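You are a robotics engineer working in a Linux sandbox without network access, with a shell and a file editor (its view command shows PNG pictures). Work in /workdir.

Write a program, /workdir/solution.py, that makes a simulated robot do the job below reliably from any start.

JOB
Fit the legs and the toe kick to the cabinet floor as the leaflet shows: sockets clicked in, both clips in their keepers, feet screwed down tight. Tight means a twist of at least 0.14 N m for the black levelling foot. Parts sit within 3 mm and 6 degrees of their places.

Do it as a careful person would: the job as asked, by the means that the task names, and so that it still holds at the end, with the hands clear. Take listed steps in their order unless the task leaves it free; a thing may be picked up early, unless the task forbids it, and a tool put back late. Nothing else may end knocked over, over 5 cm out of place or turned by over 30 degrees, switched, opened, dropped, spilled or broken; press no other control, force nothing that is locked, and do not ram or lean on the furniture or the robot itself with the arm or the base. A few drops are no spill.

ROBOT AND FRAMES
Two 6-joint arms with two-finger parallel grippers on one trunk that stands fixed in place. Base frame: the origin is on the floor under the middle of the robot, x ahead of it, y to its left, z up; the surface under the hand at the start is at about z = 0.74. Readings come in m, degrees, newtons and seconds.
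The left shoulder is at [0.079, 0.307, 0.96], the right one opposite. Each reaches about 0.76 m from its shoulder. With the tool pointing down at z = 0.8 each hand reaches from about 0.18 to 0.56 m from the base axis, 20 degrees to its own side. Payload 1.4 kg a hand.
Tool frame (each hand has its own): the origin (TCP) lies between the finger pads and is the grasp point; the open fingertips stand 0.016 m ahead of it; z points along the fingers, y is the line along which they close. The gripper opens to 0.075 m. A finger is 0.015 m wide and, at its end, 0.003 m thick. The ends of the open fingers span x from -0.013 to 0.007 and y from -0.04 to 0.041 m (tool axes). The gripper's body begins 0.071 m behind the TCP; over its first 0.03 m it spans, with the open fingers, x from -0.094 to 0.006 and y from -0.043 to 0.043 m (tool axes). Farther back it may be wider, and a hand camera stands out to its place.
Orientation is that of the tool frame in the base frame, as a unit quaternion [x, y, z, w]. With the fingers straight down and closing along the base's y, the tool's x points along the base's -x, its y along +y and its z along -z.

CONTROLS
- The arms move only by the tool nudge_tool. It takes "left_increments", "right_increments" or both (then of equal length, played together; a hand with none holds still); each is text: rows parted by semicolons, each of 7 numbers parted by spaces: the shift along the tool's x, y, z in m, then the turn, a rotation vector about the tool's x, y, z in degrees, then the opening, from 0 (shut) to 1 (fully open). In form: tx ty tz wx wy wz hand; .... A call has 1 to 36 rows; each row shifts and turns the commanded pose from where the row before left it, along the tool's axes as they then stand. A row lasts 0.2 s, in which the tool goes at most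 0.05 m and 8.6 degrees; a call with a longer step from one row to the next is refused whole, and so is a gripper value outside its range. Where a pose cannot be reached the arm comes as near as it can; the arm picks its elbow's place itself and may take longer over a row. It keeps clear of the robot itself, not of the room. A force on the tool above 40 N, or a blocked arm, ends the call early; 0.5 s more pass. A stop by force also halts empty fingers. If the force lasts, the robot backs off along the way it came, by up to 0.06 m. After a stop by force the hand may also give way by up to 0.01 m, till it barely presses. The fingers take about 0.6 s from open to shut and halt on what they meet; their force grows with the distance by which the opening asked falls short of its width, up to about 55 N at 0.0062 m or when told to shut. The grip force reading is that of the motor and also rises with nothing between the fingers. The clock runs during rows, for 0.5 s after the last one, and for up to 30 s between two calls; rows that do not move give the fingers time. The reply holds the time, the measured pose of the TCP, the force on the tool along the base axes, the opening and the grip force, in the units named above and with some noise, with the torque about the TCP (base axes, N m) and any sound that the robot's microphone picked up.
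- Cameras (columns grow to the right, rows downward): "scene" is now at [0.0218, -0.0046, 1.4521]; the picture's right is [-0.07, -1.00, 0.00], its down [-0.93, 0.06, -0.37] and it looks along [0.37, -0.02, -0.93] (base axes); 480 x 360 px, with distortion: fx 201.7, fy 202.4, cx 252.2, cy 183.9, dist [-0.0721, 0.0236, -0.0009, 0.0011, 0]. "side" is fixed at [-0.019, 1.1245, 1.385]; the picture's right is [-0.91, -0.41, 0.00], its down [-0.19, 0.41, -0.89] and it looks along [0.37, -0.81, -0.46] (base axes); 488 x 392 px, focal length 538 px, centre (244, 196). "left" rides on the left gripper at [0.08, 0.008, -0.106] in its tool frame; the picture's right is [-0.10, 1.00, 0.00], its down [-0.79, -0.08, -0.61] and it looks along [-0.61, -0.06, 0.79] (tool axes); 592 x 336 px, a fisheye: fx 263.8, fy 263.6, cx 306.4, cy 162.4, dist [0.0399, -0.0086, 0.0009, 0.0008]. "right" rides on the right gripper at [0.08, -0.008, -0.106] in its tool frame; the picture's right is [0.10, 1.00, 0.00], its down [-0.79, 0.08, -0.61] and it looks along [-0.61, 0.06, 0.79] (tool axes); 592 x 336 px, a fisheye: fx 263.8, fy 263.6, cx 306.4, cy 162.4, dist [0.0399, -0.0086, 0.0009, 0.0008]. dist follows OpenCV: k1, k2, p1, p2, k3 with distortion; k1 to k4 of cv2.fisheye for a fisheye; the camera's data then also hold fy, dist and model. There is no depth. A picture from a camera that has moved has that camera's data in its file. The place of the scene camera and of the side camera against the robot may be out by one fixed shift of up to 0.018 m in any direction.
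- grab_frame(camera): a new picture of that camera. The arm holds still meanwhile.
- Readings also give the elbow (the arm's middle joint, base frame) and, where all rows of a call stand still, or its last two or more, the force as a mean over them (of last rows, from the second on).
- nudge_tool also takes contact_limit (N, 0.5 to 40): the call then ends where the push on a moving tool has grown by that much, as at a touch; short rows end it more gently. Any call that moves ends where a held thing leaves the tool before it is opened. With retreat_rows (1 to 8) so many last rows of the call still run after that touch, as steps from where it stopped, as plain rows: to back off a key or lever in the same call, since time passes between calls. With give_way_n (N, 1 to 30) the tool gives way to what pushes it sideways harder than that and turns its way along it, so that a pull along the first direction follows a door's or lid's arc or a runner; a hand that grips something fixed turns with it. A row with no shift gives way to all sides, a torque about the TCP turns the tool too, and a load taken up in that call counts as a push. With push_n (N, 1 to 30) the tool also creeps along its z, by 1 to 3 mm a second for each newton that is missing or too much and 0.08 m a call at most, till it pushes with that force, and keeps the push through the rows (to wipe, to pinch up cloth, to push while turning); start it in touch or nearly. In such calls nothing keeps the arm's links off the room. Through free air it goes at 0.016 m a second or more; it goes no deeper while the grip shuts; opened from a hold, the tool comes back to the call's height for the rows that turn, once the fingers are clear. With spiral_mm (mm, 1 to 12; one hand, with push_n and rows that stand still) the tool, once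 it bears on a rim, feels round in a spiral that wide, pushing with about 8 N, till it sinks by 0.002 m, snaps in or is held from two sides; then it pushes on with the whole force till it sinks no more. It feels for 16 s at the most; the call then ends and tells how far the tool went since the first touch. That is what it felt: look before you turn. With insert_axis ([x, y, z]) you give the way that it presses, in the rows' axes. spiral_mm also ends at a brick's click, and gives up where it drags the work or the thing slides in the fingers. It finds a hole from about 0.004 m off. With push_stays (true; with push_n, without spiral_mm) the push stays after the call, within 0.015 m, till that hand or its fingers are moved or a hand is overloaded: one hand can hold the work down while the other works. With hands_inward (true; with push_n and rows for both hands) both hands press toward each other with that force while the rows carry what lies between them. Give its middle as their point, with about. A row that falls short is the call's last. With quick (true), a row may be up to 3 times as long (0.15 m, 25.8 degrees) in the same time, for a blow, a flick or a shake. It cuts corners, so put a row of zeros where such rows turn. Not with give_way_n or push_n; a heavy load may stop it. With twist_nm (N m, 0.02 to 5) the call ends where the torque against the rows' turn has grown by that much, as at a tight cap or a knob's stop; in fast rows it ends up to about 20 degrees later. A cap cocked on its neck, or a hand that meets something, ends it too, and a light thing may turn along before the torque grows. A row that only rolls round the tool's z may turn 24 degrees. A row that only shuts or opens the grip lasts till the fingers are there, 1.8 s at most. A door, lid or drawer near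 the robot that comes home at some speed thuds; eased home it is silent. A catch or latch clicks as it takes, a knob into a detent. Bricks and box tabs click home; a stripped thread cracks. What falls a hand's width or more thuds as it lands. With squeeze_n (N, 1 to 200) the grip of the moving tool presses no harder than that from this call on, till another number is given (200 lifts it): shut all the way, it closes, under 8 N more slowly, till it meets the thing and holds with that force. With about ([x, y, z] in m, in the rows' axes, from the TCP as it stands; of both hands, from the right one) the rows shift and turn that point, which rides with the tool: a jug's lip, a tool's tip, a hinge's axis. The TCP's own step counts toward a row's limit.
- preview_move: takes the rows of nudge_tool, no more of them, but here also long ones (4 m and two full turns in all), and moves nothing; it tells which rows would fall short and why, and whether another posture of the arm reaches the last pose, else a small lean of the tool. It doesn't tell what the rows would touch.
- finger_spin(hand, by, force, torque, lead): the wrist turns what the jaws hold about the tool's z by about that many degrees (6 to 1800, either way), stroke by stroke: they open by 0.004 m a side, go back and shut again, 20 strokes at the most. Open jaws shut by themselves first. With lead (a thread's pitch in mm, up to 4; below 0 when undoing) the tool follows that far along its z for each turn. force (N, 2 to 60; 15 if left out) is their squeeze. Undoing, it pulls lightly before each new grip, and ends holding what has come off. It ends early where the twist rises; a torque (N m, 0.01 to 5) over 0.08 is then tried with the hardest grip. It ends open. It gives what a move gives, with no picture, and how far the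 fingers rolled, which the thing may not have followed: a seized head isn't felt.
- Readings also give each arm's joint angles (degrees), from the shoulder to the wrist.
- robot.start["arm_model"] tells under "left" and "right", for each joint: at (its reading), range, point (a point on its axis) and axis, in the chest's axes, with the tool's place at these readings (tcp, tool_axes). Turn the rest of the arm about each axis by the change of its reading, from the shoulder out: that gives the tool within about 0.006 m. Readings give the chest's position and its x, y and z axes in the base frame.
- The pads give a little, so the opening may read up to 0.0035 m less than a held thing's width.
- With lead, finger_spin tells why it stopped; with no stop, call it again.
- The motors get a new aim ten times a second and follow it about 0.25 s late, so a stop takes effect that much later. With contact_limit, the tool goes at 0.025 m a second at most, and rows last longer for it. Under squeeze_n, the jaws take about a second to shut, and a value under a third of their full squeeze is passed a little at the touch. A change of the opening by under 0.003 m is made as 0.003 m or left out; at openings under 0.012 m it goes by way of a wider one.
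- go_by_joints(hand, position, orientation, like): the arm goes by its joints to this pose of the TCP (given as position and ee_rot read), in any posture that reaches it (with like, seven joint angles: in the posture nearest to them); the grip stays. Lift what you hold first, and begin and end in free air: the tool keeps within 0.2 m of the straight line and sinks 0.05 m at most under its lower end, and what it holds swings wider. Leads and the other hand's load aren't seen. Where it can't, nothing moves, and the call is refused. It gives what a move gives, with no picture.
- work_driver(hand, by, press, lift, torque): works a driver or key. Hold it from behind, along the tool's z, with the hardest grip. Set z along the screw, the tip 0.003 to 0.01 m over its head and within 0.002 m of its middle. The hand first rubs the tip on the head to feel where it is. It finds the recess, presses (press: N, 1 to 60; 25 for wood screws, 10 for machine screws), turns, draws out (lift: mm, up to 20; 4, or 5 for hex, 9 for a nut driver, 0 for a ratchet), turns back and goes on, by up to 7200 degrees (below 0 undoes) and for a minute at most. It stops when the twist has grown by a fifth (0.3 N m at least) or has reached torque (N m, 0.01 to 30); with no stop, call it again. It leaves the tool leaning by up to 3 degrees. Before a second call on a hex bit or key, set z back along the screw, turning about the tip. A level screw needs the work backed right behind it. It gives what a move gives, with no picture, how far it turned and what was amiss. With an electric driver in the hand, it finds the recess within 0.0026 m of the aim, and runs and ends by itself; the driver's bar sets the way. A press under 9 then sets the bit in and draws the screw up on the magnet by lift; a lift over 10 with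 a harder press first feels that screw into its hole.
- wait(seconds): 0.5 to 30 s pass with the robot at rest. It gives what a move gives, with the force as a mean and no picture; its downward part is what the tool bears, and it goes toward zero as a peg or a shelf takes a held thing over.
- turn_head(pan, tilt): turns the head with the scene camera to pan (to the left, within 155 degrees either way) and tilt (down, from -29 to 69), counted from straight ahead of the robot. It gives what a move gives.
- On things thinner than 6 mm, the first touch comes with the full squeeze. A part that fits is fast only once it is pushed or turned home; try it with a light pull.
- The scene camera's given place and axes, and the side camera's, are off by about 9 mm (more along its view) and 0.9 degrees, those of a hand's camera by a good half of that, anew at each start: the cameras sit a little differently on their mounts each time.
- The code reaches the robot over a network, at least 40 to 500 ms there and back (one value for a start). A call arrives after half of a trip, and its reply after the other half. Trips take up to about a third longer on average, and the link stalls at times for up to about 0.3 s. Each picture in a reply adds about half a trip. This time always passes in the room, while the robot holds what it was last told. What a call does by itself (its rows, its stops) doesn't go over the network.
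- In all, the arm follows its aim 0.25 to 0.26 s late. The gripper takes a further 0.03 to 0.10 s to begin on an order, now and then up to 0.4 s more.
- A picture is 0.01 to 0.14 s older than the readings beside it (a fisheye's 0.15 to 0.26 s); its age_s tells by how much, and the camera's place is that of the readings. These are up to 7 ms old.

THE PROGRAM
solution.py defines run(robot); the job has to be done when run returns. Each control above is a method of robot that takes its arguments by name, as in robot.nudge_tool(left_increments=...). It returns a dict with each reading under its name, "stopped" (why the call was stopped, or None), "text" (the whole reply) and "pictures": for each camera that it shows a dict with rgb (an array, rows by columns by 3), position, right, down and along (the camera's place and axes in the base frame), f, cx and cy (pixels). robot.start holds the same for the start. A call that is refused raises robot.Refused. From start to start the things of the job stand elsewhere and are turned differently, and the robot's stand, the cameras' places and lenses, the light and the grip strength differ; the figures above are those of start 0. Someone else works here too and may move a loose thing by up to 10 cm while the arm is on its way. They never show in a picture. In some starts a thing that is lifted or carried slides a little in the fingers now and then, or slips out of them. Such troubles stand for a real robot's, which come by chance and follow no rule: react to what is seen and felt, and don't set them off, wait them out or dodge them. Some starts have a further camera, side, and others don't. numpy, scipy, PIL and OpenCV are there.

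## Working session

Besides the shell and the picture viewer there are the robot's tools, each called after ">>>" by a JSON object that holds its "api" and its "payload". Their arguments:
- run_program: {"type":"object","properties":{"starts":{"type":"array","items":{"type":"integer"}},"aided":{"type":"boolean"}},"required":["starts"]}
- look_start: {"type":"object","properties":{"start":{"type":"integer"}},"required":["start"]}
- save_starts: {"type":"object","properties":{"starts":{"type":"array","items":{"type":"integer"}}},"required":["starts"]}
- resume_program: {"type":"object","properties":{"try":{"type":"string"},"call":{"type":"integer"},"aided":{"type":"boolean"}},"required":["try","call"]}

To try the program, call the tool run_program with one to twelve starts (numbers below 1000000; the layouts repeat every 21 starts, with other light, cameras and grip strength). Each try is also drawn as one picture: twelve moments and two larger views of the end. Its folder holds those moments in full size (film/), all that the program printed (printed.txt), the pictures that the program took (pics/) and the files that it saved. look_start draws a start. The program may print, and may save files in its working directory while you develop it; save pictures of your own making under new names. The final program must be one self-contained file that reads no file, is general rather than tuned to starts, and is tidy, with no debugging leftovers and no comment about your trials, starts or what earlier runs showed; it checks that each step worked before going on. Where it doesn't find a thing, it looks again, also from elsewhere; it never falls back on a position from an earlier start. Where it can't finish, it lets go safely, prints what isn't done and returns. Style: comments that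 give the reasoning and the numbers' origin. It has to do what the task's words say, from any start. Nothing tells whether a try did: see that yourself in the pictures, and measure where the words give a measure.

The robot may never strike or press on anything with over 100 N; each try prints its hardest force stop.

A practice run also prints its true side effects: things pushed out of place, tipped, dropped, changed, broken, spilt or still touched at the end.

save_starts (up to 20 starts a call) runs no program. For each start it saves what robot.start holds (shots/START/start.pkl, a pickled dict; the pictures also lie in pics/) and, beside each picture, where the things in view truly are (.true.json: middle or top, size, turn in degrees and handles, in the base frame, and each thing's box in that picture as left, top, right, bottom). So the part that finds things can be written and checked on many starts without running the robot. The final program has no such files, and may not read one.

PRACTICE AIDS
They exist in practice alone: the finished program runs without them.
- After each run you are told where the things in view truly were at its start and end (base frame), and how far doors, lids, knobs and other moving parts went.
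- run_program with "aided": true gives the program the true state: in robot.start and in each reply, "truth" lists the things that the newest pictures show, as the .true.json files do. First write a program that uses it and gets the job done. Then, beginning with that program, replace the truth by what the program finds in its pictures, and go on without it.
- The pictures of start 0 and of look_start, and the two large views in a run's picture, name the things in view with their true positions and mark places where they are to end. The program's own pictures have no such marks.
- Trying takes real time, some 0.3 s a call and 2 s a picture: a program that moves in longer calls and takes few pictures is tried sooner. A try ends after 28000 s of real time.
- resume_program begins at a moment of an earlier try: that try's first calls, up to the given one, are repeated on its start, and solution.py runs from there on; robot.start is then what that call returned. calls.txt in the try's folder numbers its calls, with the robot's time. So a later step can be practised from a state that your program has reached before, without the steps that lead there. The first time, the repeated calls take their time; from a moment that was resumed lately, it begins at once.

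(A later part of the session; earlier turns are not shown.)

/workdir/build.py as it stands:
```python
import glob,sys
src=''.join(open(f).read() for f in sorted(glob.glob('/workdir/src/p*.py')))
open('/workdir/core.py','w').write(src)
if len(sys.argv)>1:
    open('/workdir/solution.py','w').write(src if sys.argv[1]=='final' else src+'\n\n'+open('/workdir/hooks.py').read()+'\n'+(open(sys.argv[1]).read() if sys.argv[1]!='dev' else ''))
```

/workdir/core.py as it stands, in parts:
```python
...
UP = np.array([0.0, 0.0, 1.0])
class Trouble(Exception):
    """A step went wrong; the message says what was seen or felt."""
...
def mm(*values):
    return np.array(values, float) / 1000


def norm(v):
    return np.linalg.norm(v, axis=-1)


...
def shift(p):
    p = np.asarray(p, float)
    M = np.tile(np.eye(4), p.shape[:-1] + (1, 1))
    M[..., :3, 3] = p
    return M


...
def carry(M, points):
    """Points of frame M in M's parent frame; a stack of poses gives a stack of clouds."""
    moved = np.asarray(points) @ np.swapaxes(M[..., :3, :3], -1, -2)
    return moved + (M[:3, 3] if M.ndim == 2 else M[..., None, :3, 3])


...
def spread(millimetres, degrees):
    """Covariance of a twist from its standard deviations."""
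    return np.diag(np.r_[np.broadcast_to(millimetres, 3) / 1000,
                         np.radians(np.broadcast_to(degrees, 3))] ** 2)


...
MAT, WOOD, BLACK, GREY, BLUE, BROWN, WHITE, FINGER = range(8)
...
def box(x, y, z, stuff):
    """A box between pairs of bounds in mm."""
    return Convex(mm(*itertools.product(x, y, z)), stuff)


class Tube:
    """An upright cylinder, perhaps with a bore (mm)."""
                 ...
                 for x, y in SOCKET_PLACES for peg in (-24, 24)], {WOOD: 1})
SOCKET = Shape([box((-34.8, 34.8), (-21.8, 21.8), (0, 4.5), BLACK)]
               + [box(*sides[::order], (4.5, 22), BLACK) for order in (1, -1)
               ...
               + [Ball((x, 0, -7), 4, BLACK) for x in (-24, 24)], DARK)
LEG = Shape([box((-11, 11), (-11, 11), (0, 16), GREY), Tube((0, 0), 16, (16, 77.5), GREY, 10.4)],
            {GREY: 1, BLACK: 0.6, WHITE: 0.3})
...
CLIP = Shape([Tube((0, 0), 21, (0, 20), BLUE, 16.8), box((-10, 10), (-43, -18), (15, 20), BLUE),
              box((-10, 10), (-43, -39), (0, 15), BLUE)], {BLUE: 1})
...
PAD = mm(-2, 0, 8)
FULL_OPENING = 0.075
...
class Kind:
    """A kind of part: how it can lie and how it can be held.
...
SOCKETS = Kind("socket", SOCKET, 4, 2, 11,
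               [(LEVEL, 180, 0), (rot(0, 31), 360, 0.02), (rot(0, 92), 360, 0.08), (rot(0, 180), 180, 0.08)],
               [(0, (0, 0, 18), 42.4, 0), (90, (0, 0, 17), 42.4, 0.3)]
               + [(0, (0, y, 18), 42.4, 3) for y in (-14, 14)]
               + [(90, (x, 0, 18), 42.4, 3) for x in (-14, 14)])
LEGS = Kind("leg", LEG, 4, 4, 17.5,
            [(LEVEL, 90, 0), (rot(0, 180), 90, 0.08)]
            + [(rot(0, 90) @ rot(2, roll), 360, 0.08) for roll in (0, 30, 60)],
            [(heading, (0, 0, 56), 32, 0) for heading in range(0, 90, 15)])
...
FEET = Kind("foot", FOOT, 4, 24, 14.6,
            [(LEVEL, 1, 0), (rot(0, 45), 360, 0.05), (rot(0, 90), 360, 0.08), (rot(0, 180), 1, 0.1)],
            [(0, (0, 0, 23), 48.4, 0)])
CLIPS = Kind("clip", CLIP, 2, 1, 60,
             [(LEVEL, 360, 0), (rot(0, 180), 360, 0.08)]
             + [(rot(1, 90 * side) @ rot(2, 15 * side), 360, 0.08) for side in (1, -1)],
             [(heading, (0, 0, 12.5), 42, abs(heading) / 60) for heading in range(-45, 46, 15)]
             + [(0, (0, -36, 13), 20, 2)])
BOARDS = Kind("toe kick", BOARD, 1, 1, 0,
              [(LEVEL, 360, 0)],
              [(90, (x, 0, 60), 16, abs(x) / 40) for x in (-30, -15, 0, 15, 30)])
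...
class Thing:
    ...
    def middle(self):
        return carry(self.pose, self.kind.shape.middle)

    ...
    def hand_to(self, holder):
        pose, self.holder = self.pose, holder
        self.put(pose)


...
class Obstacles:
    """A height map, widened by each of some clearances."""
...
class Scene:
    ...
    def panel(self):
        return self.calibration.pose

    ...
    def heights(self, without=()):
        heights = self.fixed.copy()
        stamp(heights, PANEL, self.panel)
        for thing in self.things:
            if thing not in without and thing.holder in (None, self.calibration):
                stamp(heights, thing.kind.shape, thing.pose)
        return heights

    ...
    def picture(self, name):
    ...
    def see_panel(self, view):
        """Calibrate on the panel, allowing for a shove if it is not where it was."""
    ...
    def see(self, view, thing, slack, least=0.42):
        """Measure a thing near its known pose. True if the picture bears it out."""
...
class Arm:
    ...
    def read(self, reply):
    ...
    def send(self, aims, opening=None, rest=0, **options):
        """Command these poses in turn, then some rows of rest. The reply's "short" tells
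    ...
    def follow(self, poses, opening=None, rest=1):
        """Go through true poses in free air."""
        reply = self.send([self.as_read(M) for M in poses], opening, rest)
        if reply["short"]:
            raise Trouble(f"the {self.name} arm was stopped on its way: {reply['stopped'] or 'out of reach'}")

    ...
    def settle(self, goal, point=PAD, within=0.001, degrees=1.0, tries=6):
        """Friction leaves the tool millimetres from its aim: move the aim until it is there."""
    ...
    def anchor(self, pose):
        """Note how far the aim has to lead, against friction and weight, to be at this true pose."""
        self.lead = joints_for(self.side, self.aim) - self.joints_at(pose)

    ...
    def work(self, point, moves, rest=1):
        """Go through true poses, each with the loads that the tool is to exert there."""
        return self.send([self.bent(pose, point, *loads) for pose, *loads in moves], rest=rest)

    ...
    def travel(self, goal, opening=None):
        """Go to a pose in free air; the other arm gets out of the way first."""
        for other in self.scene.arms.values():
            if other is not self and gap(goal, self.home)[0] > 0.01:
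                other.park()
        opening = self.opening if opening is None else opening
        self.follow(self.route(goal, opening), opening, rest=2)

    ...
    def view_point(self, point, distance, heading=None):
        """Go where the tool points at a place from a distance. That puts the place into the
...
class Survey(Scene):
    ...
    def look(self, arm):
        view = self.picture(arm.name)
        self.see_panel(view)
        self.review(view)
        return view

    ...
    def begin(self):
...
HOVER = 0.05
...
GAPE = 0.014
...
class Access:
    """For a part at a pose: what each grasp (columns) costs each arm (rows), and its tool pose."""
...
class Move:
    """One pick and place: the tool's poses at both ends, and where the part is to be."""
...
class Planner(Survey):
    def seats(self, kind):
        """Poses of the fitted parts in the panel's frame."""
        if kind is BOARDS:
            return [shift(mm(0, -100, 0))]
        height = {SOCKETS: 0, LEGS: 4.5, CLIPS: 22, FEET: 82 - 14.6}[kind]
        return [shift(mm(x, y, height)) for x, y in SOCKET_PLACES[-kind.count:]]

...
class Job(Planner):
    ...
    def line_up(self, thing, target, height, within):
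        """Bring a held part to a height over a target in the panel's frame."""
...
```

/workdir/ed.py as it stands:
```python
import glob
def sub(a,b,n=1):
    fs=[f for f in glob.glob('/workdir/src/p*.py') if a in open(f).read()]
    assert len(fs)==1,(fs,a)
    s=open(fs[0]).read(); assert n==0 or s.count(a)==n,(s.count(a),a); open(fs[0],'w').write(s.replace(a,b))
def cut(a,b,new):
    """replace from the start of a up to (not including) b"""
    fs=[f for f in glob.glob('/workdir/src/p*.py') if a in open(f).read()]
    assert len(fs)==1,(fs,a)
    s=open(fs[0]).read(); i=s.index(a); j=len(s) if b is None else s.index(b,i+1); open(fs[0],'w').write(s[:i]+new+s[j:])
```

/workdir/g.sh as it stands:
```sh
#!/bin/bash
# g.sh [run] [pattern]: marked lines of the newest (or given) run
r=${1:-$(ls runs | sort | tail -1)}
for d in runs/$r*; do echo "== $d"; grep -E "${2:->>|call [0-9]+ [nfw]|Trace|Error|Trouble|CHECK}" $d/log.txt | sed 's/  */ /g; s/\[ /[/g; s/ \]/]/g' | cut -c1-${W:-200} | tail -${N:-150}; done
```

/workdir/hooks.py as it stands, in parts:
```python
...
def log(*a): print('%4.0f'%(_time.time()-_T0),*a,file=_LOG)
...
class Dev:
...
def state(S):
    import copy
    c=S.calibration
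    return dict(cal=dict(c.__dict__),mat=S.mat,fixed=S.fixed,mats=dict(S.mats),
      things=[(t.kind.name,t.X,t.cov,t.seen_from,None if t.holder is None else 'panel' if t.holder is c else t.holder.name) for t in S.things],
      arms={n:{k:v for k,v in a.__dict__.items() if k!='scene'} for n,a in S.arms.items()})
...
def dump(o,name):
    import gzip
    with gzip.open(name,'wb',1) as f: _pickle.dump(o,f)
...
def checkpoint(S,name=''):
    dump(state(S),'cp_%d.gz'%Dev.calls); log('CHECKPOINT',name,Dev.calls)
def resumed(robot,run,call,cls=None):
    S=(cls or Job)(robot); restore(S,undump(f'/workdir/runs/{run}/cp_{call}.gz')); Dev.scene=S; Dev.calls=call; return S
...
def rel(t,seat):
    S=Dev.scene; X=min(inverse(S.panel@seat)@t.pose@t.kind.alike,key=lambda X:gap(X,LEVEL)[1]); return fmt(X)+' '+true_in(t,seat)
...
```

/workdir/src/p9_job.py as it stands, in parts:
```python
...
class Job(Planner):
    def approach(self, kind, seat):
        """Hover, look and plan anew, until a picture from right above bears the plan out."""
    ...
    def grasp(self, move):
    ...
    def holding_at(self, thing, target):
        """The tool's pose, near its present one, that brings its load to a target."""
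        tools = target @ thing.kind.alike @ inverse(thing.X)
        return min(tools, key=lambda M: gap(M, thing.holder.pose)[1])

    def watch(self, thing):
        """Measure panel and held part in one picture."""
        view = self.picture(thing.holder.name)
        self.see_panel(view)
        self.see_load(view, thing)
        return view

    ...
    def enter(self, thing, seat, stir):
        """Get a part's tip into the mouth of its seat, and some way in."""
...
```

```bash
cd /workdir && python3 - <<'E'
from ed import *
sub("height = {SOCKETS: 0, LEGS: 4.5, CLIPS: 22, FEET: 82 - 14.6}[kind]","height = {SOCKETS: 0, LEGS: 6, CLIPS: 22, FEET: 84 - 14.6}[kind]")
sub('Kind("leg", LEG, 4, 4, 17.5,','Kind("leg", LEG, 4, 4, 16,')
sub('Kind("clip", CLIP, 2, 1, 60,','Kind("clip", CLIP, 2, 1, 62,')
sub("Tube((0, 0), 16, (16, 77.5), GREY, 10.4)","Tube((0, 0), 15.9, (16, 77.7), GREY, 10.4)")
sub("box((-34.8, 34.8), (-21.8, 21.8), (0, 4.5), BLACK)","box((-34.8, 34.8), (-21.8, 21.8), (0, 4.5), BLACK)")
s=open('src/p9_job.py').read()
s+='''
    def push_home(self, thing, goal, force):
        """Press ever harder, up to a force. True as soon as a snap is heard."""
        arm, depth = thing.holder, thing.kind.stroke - 0.009
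        moves = [(shift(h * UP) @ goal, -3 * UP) for h in np.linspace(depth, 0, 2 + int(depth / 0.006))]
        reached, heard = 3, False
        for asked in range(18, 55, 6):
            reply = arm.work(thing.tip, moves + [(goal, -f * UP) for f in np.arange(reached, asked + 1, 3)])
            moves, reached, heard = [], asked, "snap" in reply["text"]
            if heard or reply["short"] or arm.force[2] > force:
                break
        arm.work(thing.tip, [(goal, -f * UP) for f in np.linspace(reached, 2, 5)])
        return heard

    def let_go(self, thing, width, holder):
        arm = thing.holder
        arm.send([], width + GAPE, rest=3)
        thing.hand_to(holder)
        arm.follow([shift(h * UP) @ arm.pose for h in (0.01, 0.025, HOVER)], rest=2)
'''
open('src/p9_job.py','w').write(s)
E
cat > e3.py <<'E'
def fit(S,kind,seat):
    for _ in range(4):
        m=S.approach(kind,seat); S.grasp(m); A,t=m.arm,m.thing
        A.travel(shift((kind.stroke*m.final+0.025)*UP)@m.place)
        if m.final: break
        raise Trouble('stage')
    goal=S.enter(t,seat,3.5*(kind is SOCKETS)); log('>> snap',S.push_home(t,goal,33)); S.let_go(t,m.width,S.calibration)
    v=S.picture(A.name); S.see_panel(v); S.see(v,t,spread(2,3)); log('>> let go',kind.name,rel(t,seat)); checkpoint(S)
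@guarded
def run(robot):
    if _ST==8:
        S=resumed(robot,'017_start8',108)
    else:
        S=Job(robot); S.begin(); dump(state(S),'survey.gz'); checkpoint(S)
    for kind in (SOCKETS,LEGS):
        for seat in sorted(S.seats(kind),key=lambda X:-(S.panel@X)[0,3]):
            if not any(t.kind is kind and t.holder is S.calibration and norm((t.X-seat)[:3,3])<0.01 for t in S.things): fit(S,kind,seat)
E
python3 build.py e3.py
```

```text
(no output)
```

>>> {"api": "resume_program", "payload": {"try": "017_start8", "call": 108, "aided": true}}

```text
start 8: the program ran to its end; ended at 262 s after 33 calls; force stops 0; side effects: plinth socket2 is still touched; picture: runs/018_start8/film.png
truly, at the start (base frame, m): cabinet floor panel middle [0.403, 0.046, 0.749], turned -87.0 degrees; grey cabinet leg middle [0.653, 0.304, 0.779], turned 82.0 degrees; grey cabinet leg middle [0.483, 0.287, 0.779], turned 0.0 degrees; grey cabinet leg middle [0.315, -0.308, 0.779], turned -42.0 degrees; grey cabinet leg middle [0.583, -0.434, 0.779], turned -74.0 degrees; blue toe kick clip middle [0.476, 0.552, 0.75], turned -121.0 degrees; blue toe kick clip middle [0.653, -0.281, 0.75], turned -158.0 degrees; brown toe kick board middle [0.207, 0.035, 0.782], turned 92.0 degrees; black leg socket middle [0.344, -0.399, 0.756], turned -43.0 degrees; black levelling foot middle [0.408, 0.413, 0.76], turned -31.0 degrees; black leg socket middle [0.38, -0.235, 0.759], turned -90.0 degrees; black levelling foot middle [0.565, 0.298, 0.755], turned 109.0 degrees; black leg socket middle [0.235, -0.357, 0.756], turned -167.0 degrees; black levelling foot middle [0.293, 0.301, 0.755], turned -144.0 degrees; black leg socket middle [0.493, -0.409, 0.756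], turned 3.0 degrees; black levelling foot middle [0.581, 0.148, 0.755], turned 26.0 degrees
truly, at the end (base frame, m): cabinet floor panel middle [0.403, 0.046, 0.749], turned -87.0 degrees; grey cabinet leg middle [0.653, 0.304, 0.779], turned 82.0 degrees; grey cabinet leg middle [0.483, 0.287, 0.779], turned 0.0 degrees; grey cabinet leg middle [0.364, -0.086, 0.803], turned 3.0 degrees; grey cabinet leg middle [0.583, -0.434, 0.779], turned -74.0 degrees; blue toe kick clip middle [0.476, 0.552, 0.75], turned -121.0 degrees; blue toe kick clip middle [0.653, -0.281, 0.75], turned -158.0 degrees; brown toe kick board middle [0.207, 0.035, 0.782], turned 92.0 degrees; black leg socket middle [0.344, -0.399, 0.756], turned -43.0 degrees; black levelling foot middle [0.408, 0.413, 0.76], turned -31.0 degrees; black leg socket middle [0.364, -0.086, 0.764], turned -87.0 degrees; black levelling foot middle [0.565, 0.298, 0.755], turned 109.0 degrees; black leg socket middle [0.378, 0.022, 0.801], turned -134.0 degrees; black levelling foot middle [0.293, 0.301, 0.755], turned -144.0 degrees; black leg socket middle [0.489, -0.08, 0.764], turned 93.0 degrees; black levelling foot middle [0.581, 0.148, 0.755], turned 26.0 degrees
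ibration and norm((t.X-seat)[:3,3])<0.01 for t in S.things): fit(S,kind,seat)
                                                                                                                ~~~^^^^^^^^^^^^^
  File "solution.py", line 1842, in fit
    raise Trouble('stage')
<run_path>.Trouble: stage
```

```bash
cd /workdir && ./g.sh "" ">>|call [0-9]+ [nfw]|Trace|Error|Trouble|CHECK|plan"
```

```text
== runs/018_start8
 47 plan socket [493 -411 755] right c2.2 g10 w0.0 lean8 room27 roll-70 -> lean7 room19 roll-23 [489 -84 758] final 0.1s
 53 plan socket [493 -414 758] right c1.3 g10 w0.0 lean8 room26 roll-69 -> lean7 room20 roll-23 [489 -84 758] final 0.1s
 61 >> watch 2 q0.66 [-1. 0.8 37.8] [-0.4 -0. -1.2] TRUE [-0.4 -0.6 38.5] y-0 t0
 64 >> watch 3 q0.68 [-0.3 1. 16.8] [-0. -0. 0.2] TRUE [-0.4 0.4 17.5] y0 t1
 73 >> work 127 [1.7 0.9 2.4] [0.1 -0.8 -0.6] F [0.1 -0.9 1.3] T [0.0, 0.0, 0.03] w40.9
 75 >> work 128 [3.2 0.5 -2.2] [0.1 -0.9 -0.6] F [-2.8 -1.2 13.3] T [0.05, 0.07, -0.02] w40.9
 76 call 129 nudge_tool {} heard: snap
 76 >> work 129 [2.5 -0.2 -4.4] [-0. -0.6 -0.5] F [2.4 1.8 21.1] T [0.0, 0.38, 0.05] w40.9
 77 >> work 130 [2. 1.9 -0.1] [0.1 -0.3 -0.7] F [-1.7 -1.2 -1.1] T [0.06, -0.14, -0.01] w40.9
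 77 >> snap True
 80 >> let go socket [0.3 0.5 -0.3] [-0.3 -0.2 -0.2] TRUE [-0.4 0.4 0.5] y0 t0
 80 CHECKPOINT 133
 80 plan socket [234 -358 755] right c7.2 g8 w0.0 lean7 room12 roll-43 -> lean8 room25 roll-81 [380 20 769] STAGE 0.3s
 83 plan socket [234 -358 759] right c6.3 g8 w0.0 lean7 room12 roll-43 -> lean8 room25 roll-81 [380 20 769] STAGE 0.3s
 89 Traceback (most recent call last):
 raise Trouble('stage')
<run_path>.Trouble: stage
```

```bash
cd /workdir && python3 - <<'E'
from ed import *
s=open('src/p9_job.py').read()
s+='''
    def set_down(self, move):
        arm, thing = move.arm, move.thing
        self.watch(thing)
        goal = self.holding_at(thing, move.target)
        arm.settle(shift(0.005 * UP) @ goal, thing.tip, 0.003, 2, tries=2)
        arm.anchor(shift(0.005 * UP) @ goal)
        arm.work(thing.tip, [(shift(h * UP) @ goal, 0 * UP) for h in (0.002, -0.001)])
        self.let_go(thing, move.width, None)

    def bring(self, kind, seat):
        """Take a part and carry it over its seat, if need be putting it down on the way."""
        for _ in range(4):
            move = self.approach(kind, seat)
            self.grasp(move)
            move.arm.travel(shift((kind.stroke * move.final + 0.025) * UP) @ move.place)
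            if move.final:
                return move
            self.set_down(move)
        raise Trouble(f"the {kind.name} cannot be brought to its seat")
'''
open('src/p9_job.py','w').write(s)
E
cat > e3.py <<'E'
def fit(S,kind,seat):
    m=S.bring(kind,seat); A,t=m.arm,m.thing
    goal=S.enter(t,seat,3.5*(kind is SOCKETS)); log('>> snap',S.push_home(t,goal,33)); S.let_go(t,m.width,S.calibration)
    v=S.picture(A.name); S.see_panel(v); S.see(v,t,spread(2,3)); log('>> let go',kind.name,rel(t,seat)); checkpoint(S)
@guarded
def run(robot):
    S=Job(robot); S.begin(); dump(state(S),'survey.gz'); checkpoint(S)
    for kind in (SOCKETS,LEGS):
        for seat in sorted(S.seats(kind),key=lambda X:-(S.panel@X)[0,3]):
            if not any(t.kind is kind and t.holder is S.calibration and norm((t.X-seat)[:3,3])<0.01 for t in S.things): fit(S,kind,seat)
E
python3 build.py e3.py
```

```text
(no output)
```

>>> {"api": "run_program", "payload": {"starts": [8,3], "aided": true}}

```text
start 8: the program ran to its end; ended at 555 s after 278 calls; force stops 0; side effects: none; picture: runs/019_start8/film.png
truly, at the start (base frame, m): cabinet floor panel middle [0.403, 0.046, 0.749], turned -87.0 degrees; grey cabinet leg middle [0.653, 0.304, 0.779], turned 82.0 degrees; grey cabinet leg middle [0.483, 0.287, 0.779], turned 0.0 degrees; grey cabinet leg middle [0.315, -0.308, 0.779], turned -42.0 degrees; grey cabinet leg middle [0.583, -0.434, 0.779], turned -74.0 degrees; blue toe kick clip middle [0.476, 0.552, 0.75], turned -121.0 degrees; blue toe kick clip middle [0.653, -0.281, 0.75], turned -158.0 degrees; brown toe kick board middle [0.207, 0.035, 0.782], turned 92.0 degrees; black leg socket middle [0.344, -0.399, 0.756], turned -43.0 degrees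; black levelling foot middle [0.408, 0.413, 0.76], turned -31.0 degrees; black leg socket middle [0.38, -0.235, 0.759], turned -90.0 degrees; black levelling foot middle [0.565, 0.298, 0.755], turned 109.0 degrees; black leg socket middle [0.235, -0.357, 0.756], turned -167.0 degrees; black levelling foot middle [0.293, 0.301, 0.755], turned -144.0 degrees; black leg socket middle [0.493, -0.409, 0.756], turned 3.0 degrees; black levelling foot middle [0.581, 0.148, 0.755], turned 26.0 degrees
truly, at the end (base frame, m): cabinet floor panel middle [0.403, 0.046, 0.749], turned -87.0 degrees; grey cabinet leg middle [0.352, 0.174, 0.803], turned 3.0 degrees; grey cabinet leg middle [0.477, 0.179, 0.803], turned 3.0 degrees; grey cabinet leg middle [0.489, -0.081, 0.803], turned 2.0 degrees; grey cabinet leg middle [0.364, -0.087, 0.803], turned 93.0 degrees; blue toe kick clip middle [0.476, 0.552, 0.75], turned -121.0 degrees; blue toe kick clip middle [0.653, -0.281, 0.75], turned -158.0 degrees; brown toe kick board middle [0.207, 0.035, 0.782], turned 92.0 degrees; black leg socket middle [0.476, 0.179, 0.764], turned -87.0 degrees; black levelling foot middle [0.408, 0.413, 0.76], turned -31.0 degrees; black leg socket middle [0.489, -0.08, 0.764], turned -87.0 degrees; black levelling foot middle [0.565, 0.298, 0.755], turned 109.0 degrees; black leg socket middle [0.352, 0.173, 0.764], turned 93.0 degrees; black levelling foot middle [0.293, 0.301, 0.755], turned -144.0 degrees; black leg socket middle [0.364, -0.086, 0.764], turned 93.0 degrees; black levelling foot middle [0.581, 0.148, 0.755], turned 26.0 degrees

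start 3: the program ran to its end; ended at 359 s after 166 calls; force stops 0; side effects: none; picture: runs/019_start3/film.png
truly, at the start (base frame, m): cabinet floor panel middle [0.46, 0.04, 0.749], turned -90.0 degrees; grey cabinet leg middle [0.554, 0.307, 0.779], turned 77.0 degrees; grey cabinet leg middle [0.638, 0.191, 0.779], turned -94.0 degrees; grey cabinet leg middle [0.382, -0.33, 0.779], turned -45.0 degrees; grey cabinet leg middle [0.525, -0.431, 0.779], turned 146.0 degrees; blue toe kick clip middle [0.649, 0.358, 0.75], turned -92.0 degrees; blue toe kick clip middle [0.502, -0.347, 0.75], turned 95.0 degrees; brown toe kick board middle [0.256, 0.048, 0.782], turned 82.0 degrees; black leg socket middle [0.288, -0.215, 0.756], turned 146.0 degrees; black levelling foot middle [0.269, 0.315, 0.755], turned 24.0 degrees; black leg socket middle [0.716, -0.294, 0.756], turned 66.0 degrees; black levelling foot middle [0.437, 0.541, 0.755], turned 172.0 degrees; black leg socket middle [0.51, -0.235, 0.759], turned -90.0 degrees; black levelling foot middle [0.62, 0.5, 0.755], turned 180.0 degrees; black leg socket middle [0.59, -0.235, 0.759], turned -90.0 degrees; black levelling foot middle [0.375, 0.312, 0.755], turned -97.0 degrees
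truly, at the end (base frame, m): cabinet floor panel middle [0.46, 0.04, 0.749], turned -90.0 degrees; grey cabinet leg middle [0.554, 0.307, 0.779], turned 77.0 degrees; grey cabinet leg middle [0.638, 0.191, 0.779], turned -94.0 degrees; grey cabinet leg middle [0.382, -0.33, 0.779], turned -45.0 degrees; grey cabinet leg middle [0.525, -0.431, 0.779], turned 146.0 degrees; blue toe kick clip middle [0.649, 0.358, 0.75], turned -92.0 degrees; blue toe kick clip middle [0.502, -0.347, 0.75], turned 95.0 degrees; brown toe kick board middle [0.256, 0.048, 0.782], turned 82.0 degrees; black leg socket middle [0.54, 0.169, 0.764], turned 90.0 degrees; black levelling foot middle [0.269, 0.315, 0.755], turned 24.0 degrees; black leg socket middle [0.444, -0.079, 0.774], turned 135.0 degrees; black levelling foot middle [0.437, 0.541, 0.755], turned 172.0 degrees; black leg socket middle [0.539, -0.091, 0.764], turned -90.0 degrees; black levelling foot middle [0.62, 0.5, 0.755], turned 180.0 degrees; black leg socket middle [0.415, 0.17, 0.764], turned -90.0 degrees; black levelling foot middle [0.375, 0.312, 0.755], turned -97.0 degrees
ean%.0f room%.0f roll%.0f'%(180-tilt(M),joint_room(m.arm.joints_at(M)),m.arm.joints_at(M)[5])
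                       ~~~^^^^^^^^^^^^^
  File "solution.py", line 1588, in plan
    raise Trouble(f"no hand reaches the seat of the {kind.name}")
<run_path>.Trouble: no hand reaches the seat of the socket
```

```bash
cd /workdir && N=90 ./g.sh 019 ">> [sl]|call [0-9]+ [nfw]|Trace|Error|Trouble|CHECK|plan"
```

```text
== runs/019_start3
 57 CHECKPOINT 28
 57 plan socket [284 -214 759] right c8.3 g6 w0.0 lean8 room13 roll35 -> lean22 room21 roll-71 [400 0 769] STAGE 0.4s
 65 plan socket [507 -234 759] right c7.4 g10 w0.0 lean8 room24 roll-7 -> lean8 room27 roll-40 [380 0 769] STAGE 0.4s
 73 plan socket [284 -215 757] right c8.2 g6 w0.0 lean8 room14 roll35 -> lean22 room21 roll-71 [400 0 769] STAGE 1.3s
 78 plan socket [284 -215 757] right c7.3 g6 w0.0 lean8 room14 roll35 -> lean22 room21 roll-71 [400 0 769] STAGE 0.8s
 90 plan socket [398 0 775] left c2.7 g11 w0.0 lean15 room27 roll-5 -> lean15 room19 roll14 [536 170 758] final 0.1s
 97 plan socket [398 -1 774] left c1.8 g11 w0.0 lean15 room27 roll-5 -> lean15 room19 roll14 [536 170 758] final 0.1s
 133 call 78 nudge_tool {} heard: snap
 134 >> snap True
 137 >> let go socket [-0.1 0.1 0.3] [0.3 -0.2 -0.3] TRUE [-0.1 -0.2 0.5] y0 t0
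 137 CHECKPOINT 82
 137 plan socket [506 -235 760] right c2.8 g11 w0.0 lean16 room30 roll-7 -> lean15 room16 roll-22 [536 -90 758] final 0.0s
 144 plan socket [507 -235 759] right c1.9 g11 w0.0 lean15 room30 roll-7 -> lean15 room16 roll-22 [536 -90 758] final 0.0s
 181 call 112 nudge_tool {} heard: snap
 182 >> snap True
 185 >> let go socket [-0.3 -0.2 0.6] [0.4 -0.1 -0.2] TRUE [0.9 0.2 0.5] y0 t0
 185 CHECKPOINT 116
 186 plan socket [586 -235 759] right c7.2 g11 w0.0 lean15 room15 roll-6 -> lean15 room30 roll-41 [380 0 769] STAGE 0.7s
 189 plan socket [587 -234 760] right c6.2 g11 w0.0 lean16 room15 roll-6 -> lean15 room30 roll-41 [380 0 769] STAGE 0.7s
 204 plan socket [380 1 775] left c1.9 g9 w0.0 lean0 room19 roll38 -> lean0 room29 roll17 [411 170 758] final 0.1s
 212 plan socket [381 -1 775] left c0.9 g9 w0.0 lean0 room19 roll37 -> lean0 room29 roll17 [411 170 758] final 0.0s
 231 call 147 nudge_tool {} heard: snap
 233 >> snap True
 236 >> let go socket [0.4 0.5 1.] [0.2 -0.1 -0.2] TRUE [0.1 -0.1 0.5] y0 t0
 236 CHECKPOINT 151
 236 plan socket [713 -294 757] right c11.4 g15 w0.0 lean46 room11 roll-20 -> lean45 room19 roll14 [440 -80 769] STAGE 0.4s
 244 plan socket [715 -297 758] right c10.5 g15 w0.0 lean46 room10 roll-20 -> lean45 room19 roll15 [440 -80 769] STAGE 0.3s
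 256 Traceback (most recent call last):
 move = self.plan(kind, self.panel @ seat)
 File "solution.py", line 1588, in plan
 raise Trouble(f"no hand reaches the seat of the {kind.name}")
<run_path>.Trouble: no hand reaches the seat of the socket
== runs/019_start8
 56 CHECKPOINT 28
 56 plan socket [379 -237 759] right c2.1 g10 w0.0 lean8 room23 roll-10 -> lean7 room20 roll-23 [488 -84 758] final 0.1s
 62 plan socket [379 -238 760] right c1.2 g10 w0.0 lean8 room23 roll-10 -> lean7 room20 roll-23 [488 -84 758] final 0.1s
 87 call 50 nudge_tool {} heard: snap
 88 >> snap True
 91 >> let go socket [-0.2 0.3 0.3] [-0.4 -0.2 -0.] TRUE [-0.4 0.4 0.5] y0 t0
 91 CHECKPOINT 54
 91 plan socket [223 -354 756] right c9.5 g6 w0.0 lean23 room15 roll-39 -> lean22 room23 roll-85 [340 80 769] STAGE 0.4s
 96 plan socket [488 -410 757] right c6.7 g9 w0.0 lean1 room25 roll-67 -> lean0 room23 roll-39 [380 0 769] STAGE 0.4s
 102 plan socket [342 -401 759] right c6.7 g9 w0.0 lean1 room22 roll61 -> lean0 room23 roll-39 [380 0 769] STAGE 0.3s
 108 plan socket [341 -401 758] right c5.7 g9 w0.0 lean0 room21 roll61 -> lean0 room23 roll-39 [380 0 769] STAGE 0.4s
 121 plan socket [379 0 771] left c2.0 g10 w0.0 lean7 room26 roll42 -> lean7 room26 roll19 [478 176 758] final 0.1s
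 126 plan socket [381 -1 773] left c1.0 g10 w0.0 lean7 room25 roll42 -> lean7 room26 roll19 [478 176 758] final 0.0s
 162 call 99 nudge_tool {} heard: snap
 164 >> snap True
 167 >> let go socket [-0.1 0.4 -1.3] [-0.4 -0.3 -0.] TRUE [0.3 -1.3 0.5] y0 t0
 167 CHECKPOINT 103
 167 plan socket [491 -411 758] right c1.8 g9 w0.0 lean1 room25 roll-67 -> lean0 room32 roll-29 [363 -89 758] final 0.0s
 172 plan socket [491 -412 757] right c0.8 g9 w0.0 lean0 room24 roll-67 -> lean0 room32 roll-29 [363 -89 758] final 0.0s
 192 call 119 nudge_tool {} heard: snap
 194 >> snap True
 197 >> let go socket [0. 0.3 0.6] [0.1 -0.4 0.3] TRUE [0.2 0.3 0.5] y0 t0
 197 CHECKPOINT 123
 198 plan socket [233 -358 758] right c7.3 g7 w0.0 lean15 room15 roll-38 -> lean15 room21 roll-89 [340 100 769] STAGE 0.4s
 201 plan socket [232 -356 759] right c6.4 g7 w0.0 lean16 room15 roll-38 -> lean15 room21 roll-89 [340 100 769] STAGE 0.3s
 214 plan socket [338 101 774] left c2.3 g48 w0.3 lean1 room26 roll74 -> lean0 room25 roll-57 [353 171 758] final 0.1s
 222 plan socket [341 98 774] left c1.4 g48 w0.3 lean0 room27 roll74 -> lean0 room25 roll-57 [353 171 758] final 0.0s
 260 call 165 nudge_tool {} heard: snap
 261 >> snap True
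 263 >> let go socket [0.3 0.5 -0.3] [-0.6 -0.4 0.1] TRUE [0.9 -0.4 0.5] y0 t0
 263 CHECKPOINT 169
 263 plan leg [312 -308 780] right c2.4 g121 w0.0 lean7 room16 roll-7 -> lean7 room17 roll6 [488 -84 764] final 0.1s
 267 plan leg [314 -310 780] right c1.5 g121 w0.0 lean8 room16 roll-8 -> lean7 room17 roll6 [488 -84 764] final 0.1s
 297 >> snap False
 299 >> let go leg [-0.2 0. -0.1] [0.3 0.1 -0.] TRUE [0.6 0.4 0.] y-0 t0
 299 CHECKPOINT 200
 299 plan leg [484 281 779] left c2.0 g265 w0.0 lean7 room26 roll-10 -> lean7 room24 roll5 [478 176 764] final 0.1s
 305 plan leg [485 283 778] left c1.1 g265 w0.0 lean8 room27 roll-12 -> lean7 room24 roll5 [478 176 764] final 0.1s
 328 >> snap False
 330 >> let go leg [0.1 0.3 0.1] [0.1 0.2 0.2] TRUE [0.4 -0.3 0.] y0 t0
 330 CHECKPOINT 225
 330 plan leg [581 -438 779] right c3.0 g119 w0.0 lean7 room7 roll-111 -> lean8 room26 roll-1 [363 -89 764] final 0.0s
 335 plan leg [583 -437 782] right c2.3 g119 w0.0 lean7 room6 roll-112 -> lean8 room26 roll-1 [363 -89 764] final 0.0s
 364 >> snap False
 366 >> let go leg [-0. 0.2 0.2] [-0. -0.1 0.5] TRUE [1.2 0.2 0.] y0 t0
 366 CHECKPOINT 253
 366 plan leg [654 297 779] left c5.6 g76 w0.0 lean30 room12 roll5 -> lean30 room18 roll-52 [353 171 764] final 0.2s
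 372 plan leg [661 300 778] left c4.9 g76 w0.0 lean31 room11 roll5 -> lean30 room18 roll-52 [353 171 764] final 0.0s
 401 >> snap False
 403 >> let go leg [0.3 0.9 -0.8] [-0.3 -0.2 -1.2] TRUE [-0.1 -0.4 0.] y0 t0
 403 CHECKPOINT 278
```

```bash
cd /workdir && N=200 W=130 ./g.sh 019_start3 ">>" | sed 's/ T \[.*\] w/ w/' | head -60; N=200 W=130 ./g.sh 019_start8 ">>" | sed 's/ T \[.*\] w/ w/' | awk '/let go socket/{n++} n>=4' | head -60
```

```text
== runs/019_start3
 87 >> watch 16 q0.78 [-91.1 -9.8 36.] [0.6 0.6 -44.4] TRUE [-89.9 -10. 35.5] y-44 t2
 89 >> work 44 [-89.4 -12.4 11.7] [-0. -0.1 -44.9] F [0. -1.7 1.5] w41.2
 105 >> watch 18 q0.69 [0.8 0.7 40.5] [1.1 -0.1 -1.1] TRUE [0.9 -0.2 39.5] y-1 t0
 107 >> watch 19 q0.70 [0.5 -1. 16.5] [-1.5 -0.1 0.1] TRUE [0.9 -2.2 16.5] y0 t1
 118 >> work 68 [0.1 3.5 9.4] [0.7 0.1 0.6] F [2.2 0.2 11.7] w40.9
 119 >> work 69 [-0.6 2. 15.2] [0.2 0.1 0.6] F [2.2 -0.5 -2.6] w40.9
 120 >> watch 20 q0.70 [-1.5 1.5 14.5] [0.4 0.3 0.7] TRUE [-2.1 0.8 14.5] y1 t0
 129 >> work 76 [-0.8 -0.2 1.6] [0. -0. -0.3] F [-2.1 1. 1.3] w40.9
 131 >> work 77 [-1.8 -1.4 -2.7] [-0.2 0.1 -0.2] F [-1.4 -0.2 17.] w40.9
 133 >> work 78 [-1.3 -1.6 -4.4] [-0.2 0.2 -0.3] F [-2.9 0.6 21.3] w40.9
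 134 >> work 79 [-0.7 0.2 -0.7] [0. -0. -0.2] F [4.1 -1.6 3.2] w40.9
 134 >> snap True
 137 >> let go socket [-0.1 0.1 0.3] [0.3 -0.2 -0.3] TRUE [-0.1 -0.2 0.5] y0 t0
 152 >> watch 23 q0.70 [-2. -3.8 40.] [-2.4 0.3 0.9] TRUE [-2.1 -4.8 40.5] y1 t2
 156 >> watch 24 q0.69 [1.5 0.1 17.3] [-0.1 -0.3 -0.3] TRUE [1.9 -0.8 17.5] y0 t1
 167 >> work 104 [1. -2.5 7.6] [-0.3 0.2 0.5] F [-5.3 -3.7 10.4] w40.9
 168 >> work 105 [-1.3 -0.4 14.4] [0.1 0.3 0.6] F [-2.5 -1. -1.2] w40.9
 169 >> watch 25 q0.68 [-0.8 0.2 15.1] [0.1 0.3 0.5] TRUE [-0.1 0.2 15.5] y1 t1
 177 >> work 110 [1.9 -0.8 2.] [-0.3 -0.3 -0.5] F [0. -0.2 0.2] w40.9
 179 >> work 111 [3.2 -2.6 -3.4] [-0.6 -0.6 -0.5] F [2. 0. 19.3] w40.9
 181 >> work 112 [3.6 -5.1 -6.3] [-1.1 -0.9 -0.4] F [1.7 1. 21.] w40.9
 182 >> work 113 [1. -0.6 -1.] [-0.5 -0.4 -0.3] F [-6.9 -3.4 1.5] w40.9
 182 >> snap True
 185 >> let go socket [-0.3 -0.2 0.6] [0.4 -0.1 -0.2] TRUE [0.9 0.2 0.5] y0 t0
 198 >> watch 28 q0.68 [-90.9 -34.1 38.9] [-2.4 0.3 1.6] TRUE [-90.9 -35. 38.5] y1 t1
 201 >> work 129 [-90.3 -31.1 10.5] [0.1 0. -0.1] F [-0.2 -2.3 5.9] w40.9
 219 >> watch 30 q0.69 [-0.6 -3.8 34.3] [-1. 0.2 0.2] TRUE [0.1 -3.2 34.5] y0 t1
 222 >> watch 31 q0.70 [-0.4 -0. 18.6] [0.2 -0.1 -0.] TRUE [0.1 -0.1 18.5] y0 t0
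 229 >> work 146 [0.4 1.1 1.1] [0.3 0.2 -0.3] F [-0.1 -0.1 4.1] w40.9
 231 >> work 147 [0.1 0.8 -1.9] [0.1 0.1 -0.2] F [0.1 -0.4 20.7] w40.9
 233 >> work 148 [0.7 0.8 -0.3] [0.3 -0. -0.2] F [2. -1. 6.] w40.9
 233 >> snap True
 236 >> let go socket [0.4 0.5 1.] [0.2 -0.1 -0.2] TRUE [0.1 -0.1 0.5] y0 t0
 252 >> watch 34 q0.60 [-5.2 24.1 34.] [-1.6 -0. 45.3] TRUE [-4. 23.1 34.5] y45 t1
 254 >> work 164 [-12. 30.2 11.9] [0.5 0.1 45.8] F [-0.3 0.8 1.3] w40.9
 263 >> let go socket [0.3 0.5 -0.3] [-0.6 -0.4 0.1] TRUE [0.9 -0.4 0.5] y0 t0
 274 >> watch 38 q0.69 [1.6 -2.9 43.4] [-0.1 -1.1 -1.] TRUE [1.5 -3.7 43.] y-0 t2
 280 >> watch 39 q0.71 [-0.1 1.6 23.1] [0.1 -0. 0.3] TRUE [-0.3 1.4 23.] y0 t0
 284 >> work 189 [-0.3 -0.2 5.3] [0.3 0.2 -0.1] F [3.7 1.5 -0.1] w31.0
 287 >> work 190 [1.2 -0.6 -2.9] [-0.2 -0.3 -0.1] F [1.7 1.5 15.] w31.0
 288 >> work 191 [0.9 -1.2 -3.9] [-0.4 -0.5 -0.1] F [1.3 0.8 20.] w31.0
 290 >> work 192 [2.2 -2.2 -5.5] [-0.7 -0.7 -0.1] F [0.5 0.7 23.3] w31.0
 291 >> work 193 [2.9 -3.5 -7.1] [-0.7 -0.7 -0.2] F [0.6 1.6 27.8] w31.0
 292 >> work 194 [4.6 -4.6 -11.2] [-1.2 -1. -0.2] F [-1.8 -0.2 27.4] w31.0
 294 >> work 195 [4.3 -5.4 -12.5] [-1.2 -1.3 -0.1] F [2.5 1.7 32.7] w31.0
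 295 >> work 196 [5.5 -5.7 -13.7] [-1.2 -1.5 -0.2] F [-2.8 -0.4 37.] w31.0
 297 >> work 197 [0.7 0.7 0.2] [0.2 -0.2 -0.1] F [4.9 2.1 2.9] w31.0
 297 >> snap False
 299 >> let go leg [-0.2 0. -0.1] [0.3 0.1 -0.] TRUE [0.6 0.4 0.] y-0 t0
 312 >> watch 42 q0.64 [-0.6 -2.4 42.4] [-0.7 -0.3 -0.9] TRUE [-0.8 -4.2 44.] y-0 t1
 314 >> watch 43 q0.63 [-0.5 -0.2 22.8] [0.1 -0.4 -0.3] TRUE [-0.7 -1.2 24.] y0 t0
 317 >> work 216 [0.6 0.7 5.] [0.2 -0. 0.3] F [-1. 0.2 1.3] w30.7
 320 >> work 217 [0.1 0.3 -3.6] [-0.3 0.4 0.3] F [-3.8 0.8 18.3] w30.7
 321 >> work 218 [-0.4 0.1 -4.1] [-0.4 0.4 0.3] F [-0.1 0. 22.1] w30.7
 323 >> work 219 [-1.2 -0.9 -5.4] [-0.5 0.4 0.3] F [-2.1 -0.3 27.1] w30.7
 324 >> work 220 [-1.6 -2.6 -9.2] [-1.1 0.7 0.2] F [-2.7 1.1 27.8] w30.7
 326 >> work 221 [-1.6 -4.4 -11.1] [-1.3 0.9 0.4] F [-3.7 1.5 33.5] w30.7
 328 >> work 222 [0.1 0.8 -1.6] [-0. 0.3 0.3] F [1.9 -1.9 7.2] w30.7
 328 >> snap False
 330 >> let go leg [0.1 0.3 0.1] [0.1 0.2 0.2] TRUE [0.4 -0.3 0.] y0 t0
 346 >> watch 46 q0.85 [-4.9 4.6 40.1] [0.1 0.4 -0.6] TRUE [-3.6 4.5 41.] y-0 t1
 349 >> watch 47 q0.85 [0.9 -0. 22.2] [-0.1 -0.1 0.2] TRUE [1.2 0.2 22.] y0 t0
 353 >> work 244 [-0.4 0.8 6.5] [0.2 0.2 0.3] F [0.2 -0.7 0.5] w31.0
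 355 >> work 245 [0.2 2.2 -3.] [0.6 0.2 0.1] F [0.5 -0.4 19.2] w31.0
 357 >> work 246 [-0.2 2. -3.4] [0.4 -0. 0.2] F [-1.3 -1.1 22.6] w31.0
 359 >> work 247 [0.3 1.7 -4.6] [0.4 -0.1 0.2] F [-2.2 0.2 28.9] w31.0
 360 >> work 248 [2. 0.4 -6.3] [0.1 -0.3 0.1] F [0.1 0.5 31.2] w31.0
 362 >> work 249 [3.4 -0.6 -9.3] [0.1 -0.7 0.3] F [0.9 0.7 34.2] w31.0
 364 >> work 250 [-0.1 0.3 -0.9] [0.6 0.1 0.4] F [0.4 0.6 7.1] w31.0
 364 >> snap False
 366 >> let go leg [-0. 0.2 0.2] [-0. -0.1 0.5] TRUE [1.2 0.2 0.] y0 t0
 380 >> watch 50 q0.71 [-6.9 -1.4 37.9] [-1.3 4.1 2.5] TRUE [-7.2 -3.1 40.] y4 t2
 383 >> watch 51 q0.65 [-0.1 -1. 23.9] [-0.2 0.2 -0.] TRUE [-2.2 -3.3 25.] y0 t2
 386 >> work 267 [1. 0.5 5.8] [-0. -0.3 -0.6] F [-0.7 -0.8 0.8] w30.4
 389 >> work 268 [-0.5 -0.1 -3.3] [-0.1 0.1 -0.7] F [-0.3 -0.4 17.5] w30.4
 391 >> work 269 [-1.1 -1.3 -4.] [-0. 0.1 -0.7] F [-0.3 0.2 20.7] w30.4
 392 >> work 270 [-1.7 -2.9 -4.8] [-0.2 0.5 -0.7] F [-1.3 -0.5 20.7] w30.4
 394 >> work 271 [-4.5 -5.7 -8.] [-0.8 0.8 -0.5] F [1.3 -3. 23.9] w30.4
 396 >> work 272 [-5.1 -6.3 -9.5] [-1. 1.1 -0.5] F [0.9 -2.4 28.7] w30.4
 397 >> work 273 [-6.3 -6.5 -10.1] [-1.1 1.4 -0.6] F [1.3 -4.4 31.7] w30.4
 399 >> work 274 [-6.8 -6.6 -10.2] [-1.1 1.4 -0.5] F [1.6 -7.1 34.3] w30.4
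 401 >> work 275 [2.6 0.8 -1.3] [0.3 -0.5 -1.] F [-0.8 1.5 2.] w30.4
 401 >> snap False
 403 >> let go leg [0.3 0.9 -0.8] [-0.3 -0.2 -1.2] TRUE [-0.1 -0.4 0.] y0 t0
```

```bash
cd /workdir && cat > e3.py <<'E'
@guarded
def run(robot):
    S=resumed(robot,'019_start8',278); A=S.arms['left']
    t=[t for t in S.things if t.kind is LEGS and t.holder is S.calibration and t.middle[1]>0 and t.middle[0]>0.42][0]
    acc=Access([A],LEGS,t.pose,Obstacles(S.heights([t]))); m=Move([A],t,acc,acc,acc.costs)
    A.travel(shift(HOVER*UP)@m.pick,FULL_OPENING); S.look(A)
    A.settle(shift(0.01*UP)@m.pick,tries=2); A.settle(m.pick,tries=3); A.send([],0,rest=2); A.anchor(A.pose); P=A.pose; t.hand_to(A)
    for h in (0.003,0.006,0.009,0.005,0,-0.002): A.work(PAD,[(shift(h*UP)@P,0*UP)])
    S.let_go(t,0.032,S.calibration)
    seat=S.seats(BOARDS)[0]
    m=S.bring(BOARDS,seat); A,t=m.arm,m.thing; log('>> width',A.width); checkpoint(S)
    S.line_up(t,seat,0.008,0.002); goal=S.line_up(t,seat,0.003,0.001); S.watch(t)
    A.work(t.tip,[(shift(h*UP)@goal,0*UP) for h in (0.001,-0.002)]); S.watch(t)
    S.let_go(t,m.width,S.calibration)
    v=S.picture(A.name); S.see_panel(v); S.see(v,t,spread(2,1)); log('>> let go',rel(t,seat)); checkpoint(S)
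    for x in (-130,130):
        p=carry(S.panel,mm(x,-90,30)); A=S.arms['left' if p[1]>0 else 'right']
        for d,h in ((0.09,0),(0.09,90),(0.09,-90)):
            A.view_point(p,d,h); v=S.picture(A.name); S.see_panel(v); S.see(v,t,spread(2,1)); log('>> view',Dev.pics,'q%.2f'%Dev.last.quality,rel(t,seat))
E
python3 build.py e3.py
```

```text
(no output)
```

>>> {"api": "resume_program", "payload": {"try": "019_start8", "call": 278, "aided": true}}

```text
start 8: the program ran to its end; ended at 575 s after 14 calls; force stops 0; side effects: none; picture: runs/020_start8/film.png
truly, at the start (base frame, m): cabinet floor panel middle [0.403, 0.046, 0.749], turned -87.0 degrees; grey cabinet leg middle [0.653, 0.304, 0.779], turned 82.0 degrees; grey cabinet leg middle [0.483, 0.287, 0.779], turned 0.0 degrees; grey cabinet leg middle [0.315, -0.308, 0.779], turned -42.0 degrees; grey cabinet leg middle [0.583, -0.434, 0.779], turned -74.0 degrees; blue toe kick clip middle [0.476, 0.552, 0.75], turned -121.0 degrees; blue toe kick clip middle [0.653, -0.281, 0.75], turned -158.0 degrees; brown toe kick board middle [0.207, 0.035, 0.782], turned 92.0 degrees; black leg socket middle [0.344, -0.399, 0.756], turned -43.0 degrees; black levelling foot middle [0.408, 0.413, 0.76], turned -31.0 degrees; black leg socket middle [0.38, -0.235, 0.759], turned -90.0 degrees; black levelling foot middle [0.565, 0.298, 0.755], turned 109.0 degrees; black leg socket middle [0.235, -0.357, 0.756], turned -167.0 degrees; black levelling foot middle [0.293, 0.301, 0.755], turned -144.0 degrees; black leg socket middle [0.493, -0.409, 0.756], turned 3.0 degrees; black levelling foot middle [0.581, 0.148, 0.755], turned 26.0 degrees
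truly, at the end (base frame, m): cabinet floor panel middle [0.403, 0.046, 0.749], turned -87.0 degrees; grey cabinet leg middle [0.352, 0.174, 0.803], turned 3.0 degrees; grey cabinet leg middle [0.477, 0.18, 0.803], turned 3.0 degrees; grey cabinet leg middle [0.489, -0.081, 0.803], turned 2.0 degrees; grey cabinet leg middle [0.364, -0.087, 0.803], turned 93.0 degrees; blue toe kick clip middle [0.476, 0.552, 0.75], turned -121.0 degrees; blue toe kick clip middle [0.653, -0.281, 0.75], turned -158.0 degrees; brown toe kick board middle [0.207, 0.035, 0.782], turned 92.0 degrees; black leg socket middle [0.476, 0.179, 0.764], turned -87.0 degrees; black levelling foot middle [0.408, 0.413, 0.76], turned -31.0 degrees; black leg socket middle [0.489, -0.08, 0.764], turned -87.0 degrees; black levelling foot middle [0.565, 0.298, 0.755], turned 109.0 degrees; black leg socket middle [0.352, 0.173, 0.764], turned 93.0 degrees; black levelling foot middle [0.293, 0.301, 0.755], turned -144.0 degrees; black leg socket middle [0.364, -0.086, 0.764], turned 93.0 degrees; black levelling foot middle [0.581, 0.148, 0.755], turned 26.0 degrees
d(S,kind,seat); hp=lambda M:'lean%.0f room%.0f roll%.0f'%(180-tilt(M),joint_room(m.arm.joints_at(M)),m.arm.joints_at(M)[5])
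                       ~~~^^^^^^^^^^^^^
  File "solution.py", line 1618, in plan
    raise Trouble(f"no {kind.name} can be taken")
<run_path>.Trouble: no toe kick can be taken
```

```bash
cd /workdir && N=90 ./g.sh "" ">>|call [0-9]+ [nfw]|Trace|Error|Trouble|CHECK|plan"
```

```text
== runs/020_start8
 304 >> work 285 [-0.7 0.6 1.1] [0.2 0.2 0.3] F [-2.2 0.4 -1.7] T [-0.04, 0.02, 0.04] w30.7
 305 >> work 286 [-0.8 0.9 2.7] [0.1 0.2 0.3] F [-0.7 0.3 -2.] T [-0.06, 0.0, 0.03] w30.7
 306 >> work 287 [-1.3 1. 5.] [0.2 0.2 0.3] F [0.4 -0.7 -2.8] T [-0.04, -0.02, 0.04] w30.7
 308 >> work 288 [-2.3 0.3 4.2] [0.1 0.3 0.3] F [0.4 -1.1 -0.5] T [-0.03, 0.0, 0.05] w30.7
 309 >> work 289 [-2.1 0.6 2.1] [0.2 0.3 0.2] F [0.8 -1.1 1.2] T [0.01, 0.05, 0.06] w30.7
 310 >> work 290 [-1.5 0.5 0.4] [0.3 0.2 0.2] F [-0.1 -1.4 0.2] T [-0.02, 0.04, 0.02] w30.7
 311 Traceback (most recent call last):
 m=S.bring(BOARDS,seat); A,t=m.arm,m.thing; log('>> width',A.width); checkpoint(S)
 move = self.plan(kind, self.panel @ seat)
 File "solution.py", line 1618, in plan
 raise Trouble(f"no {kind.name} can be taken")
<run_path>.Trouble: no toe kick can be taken
```

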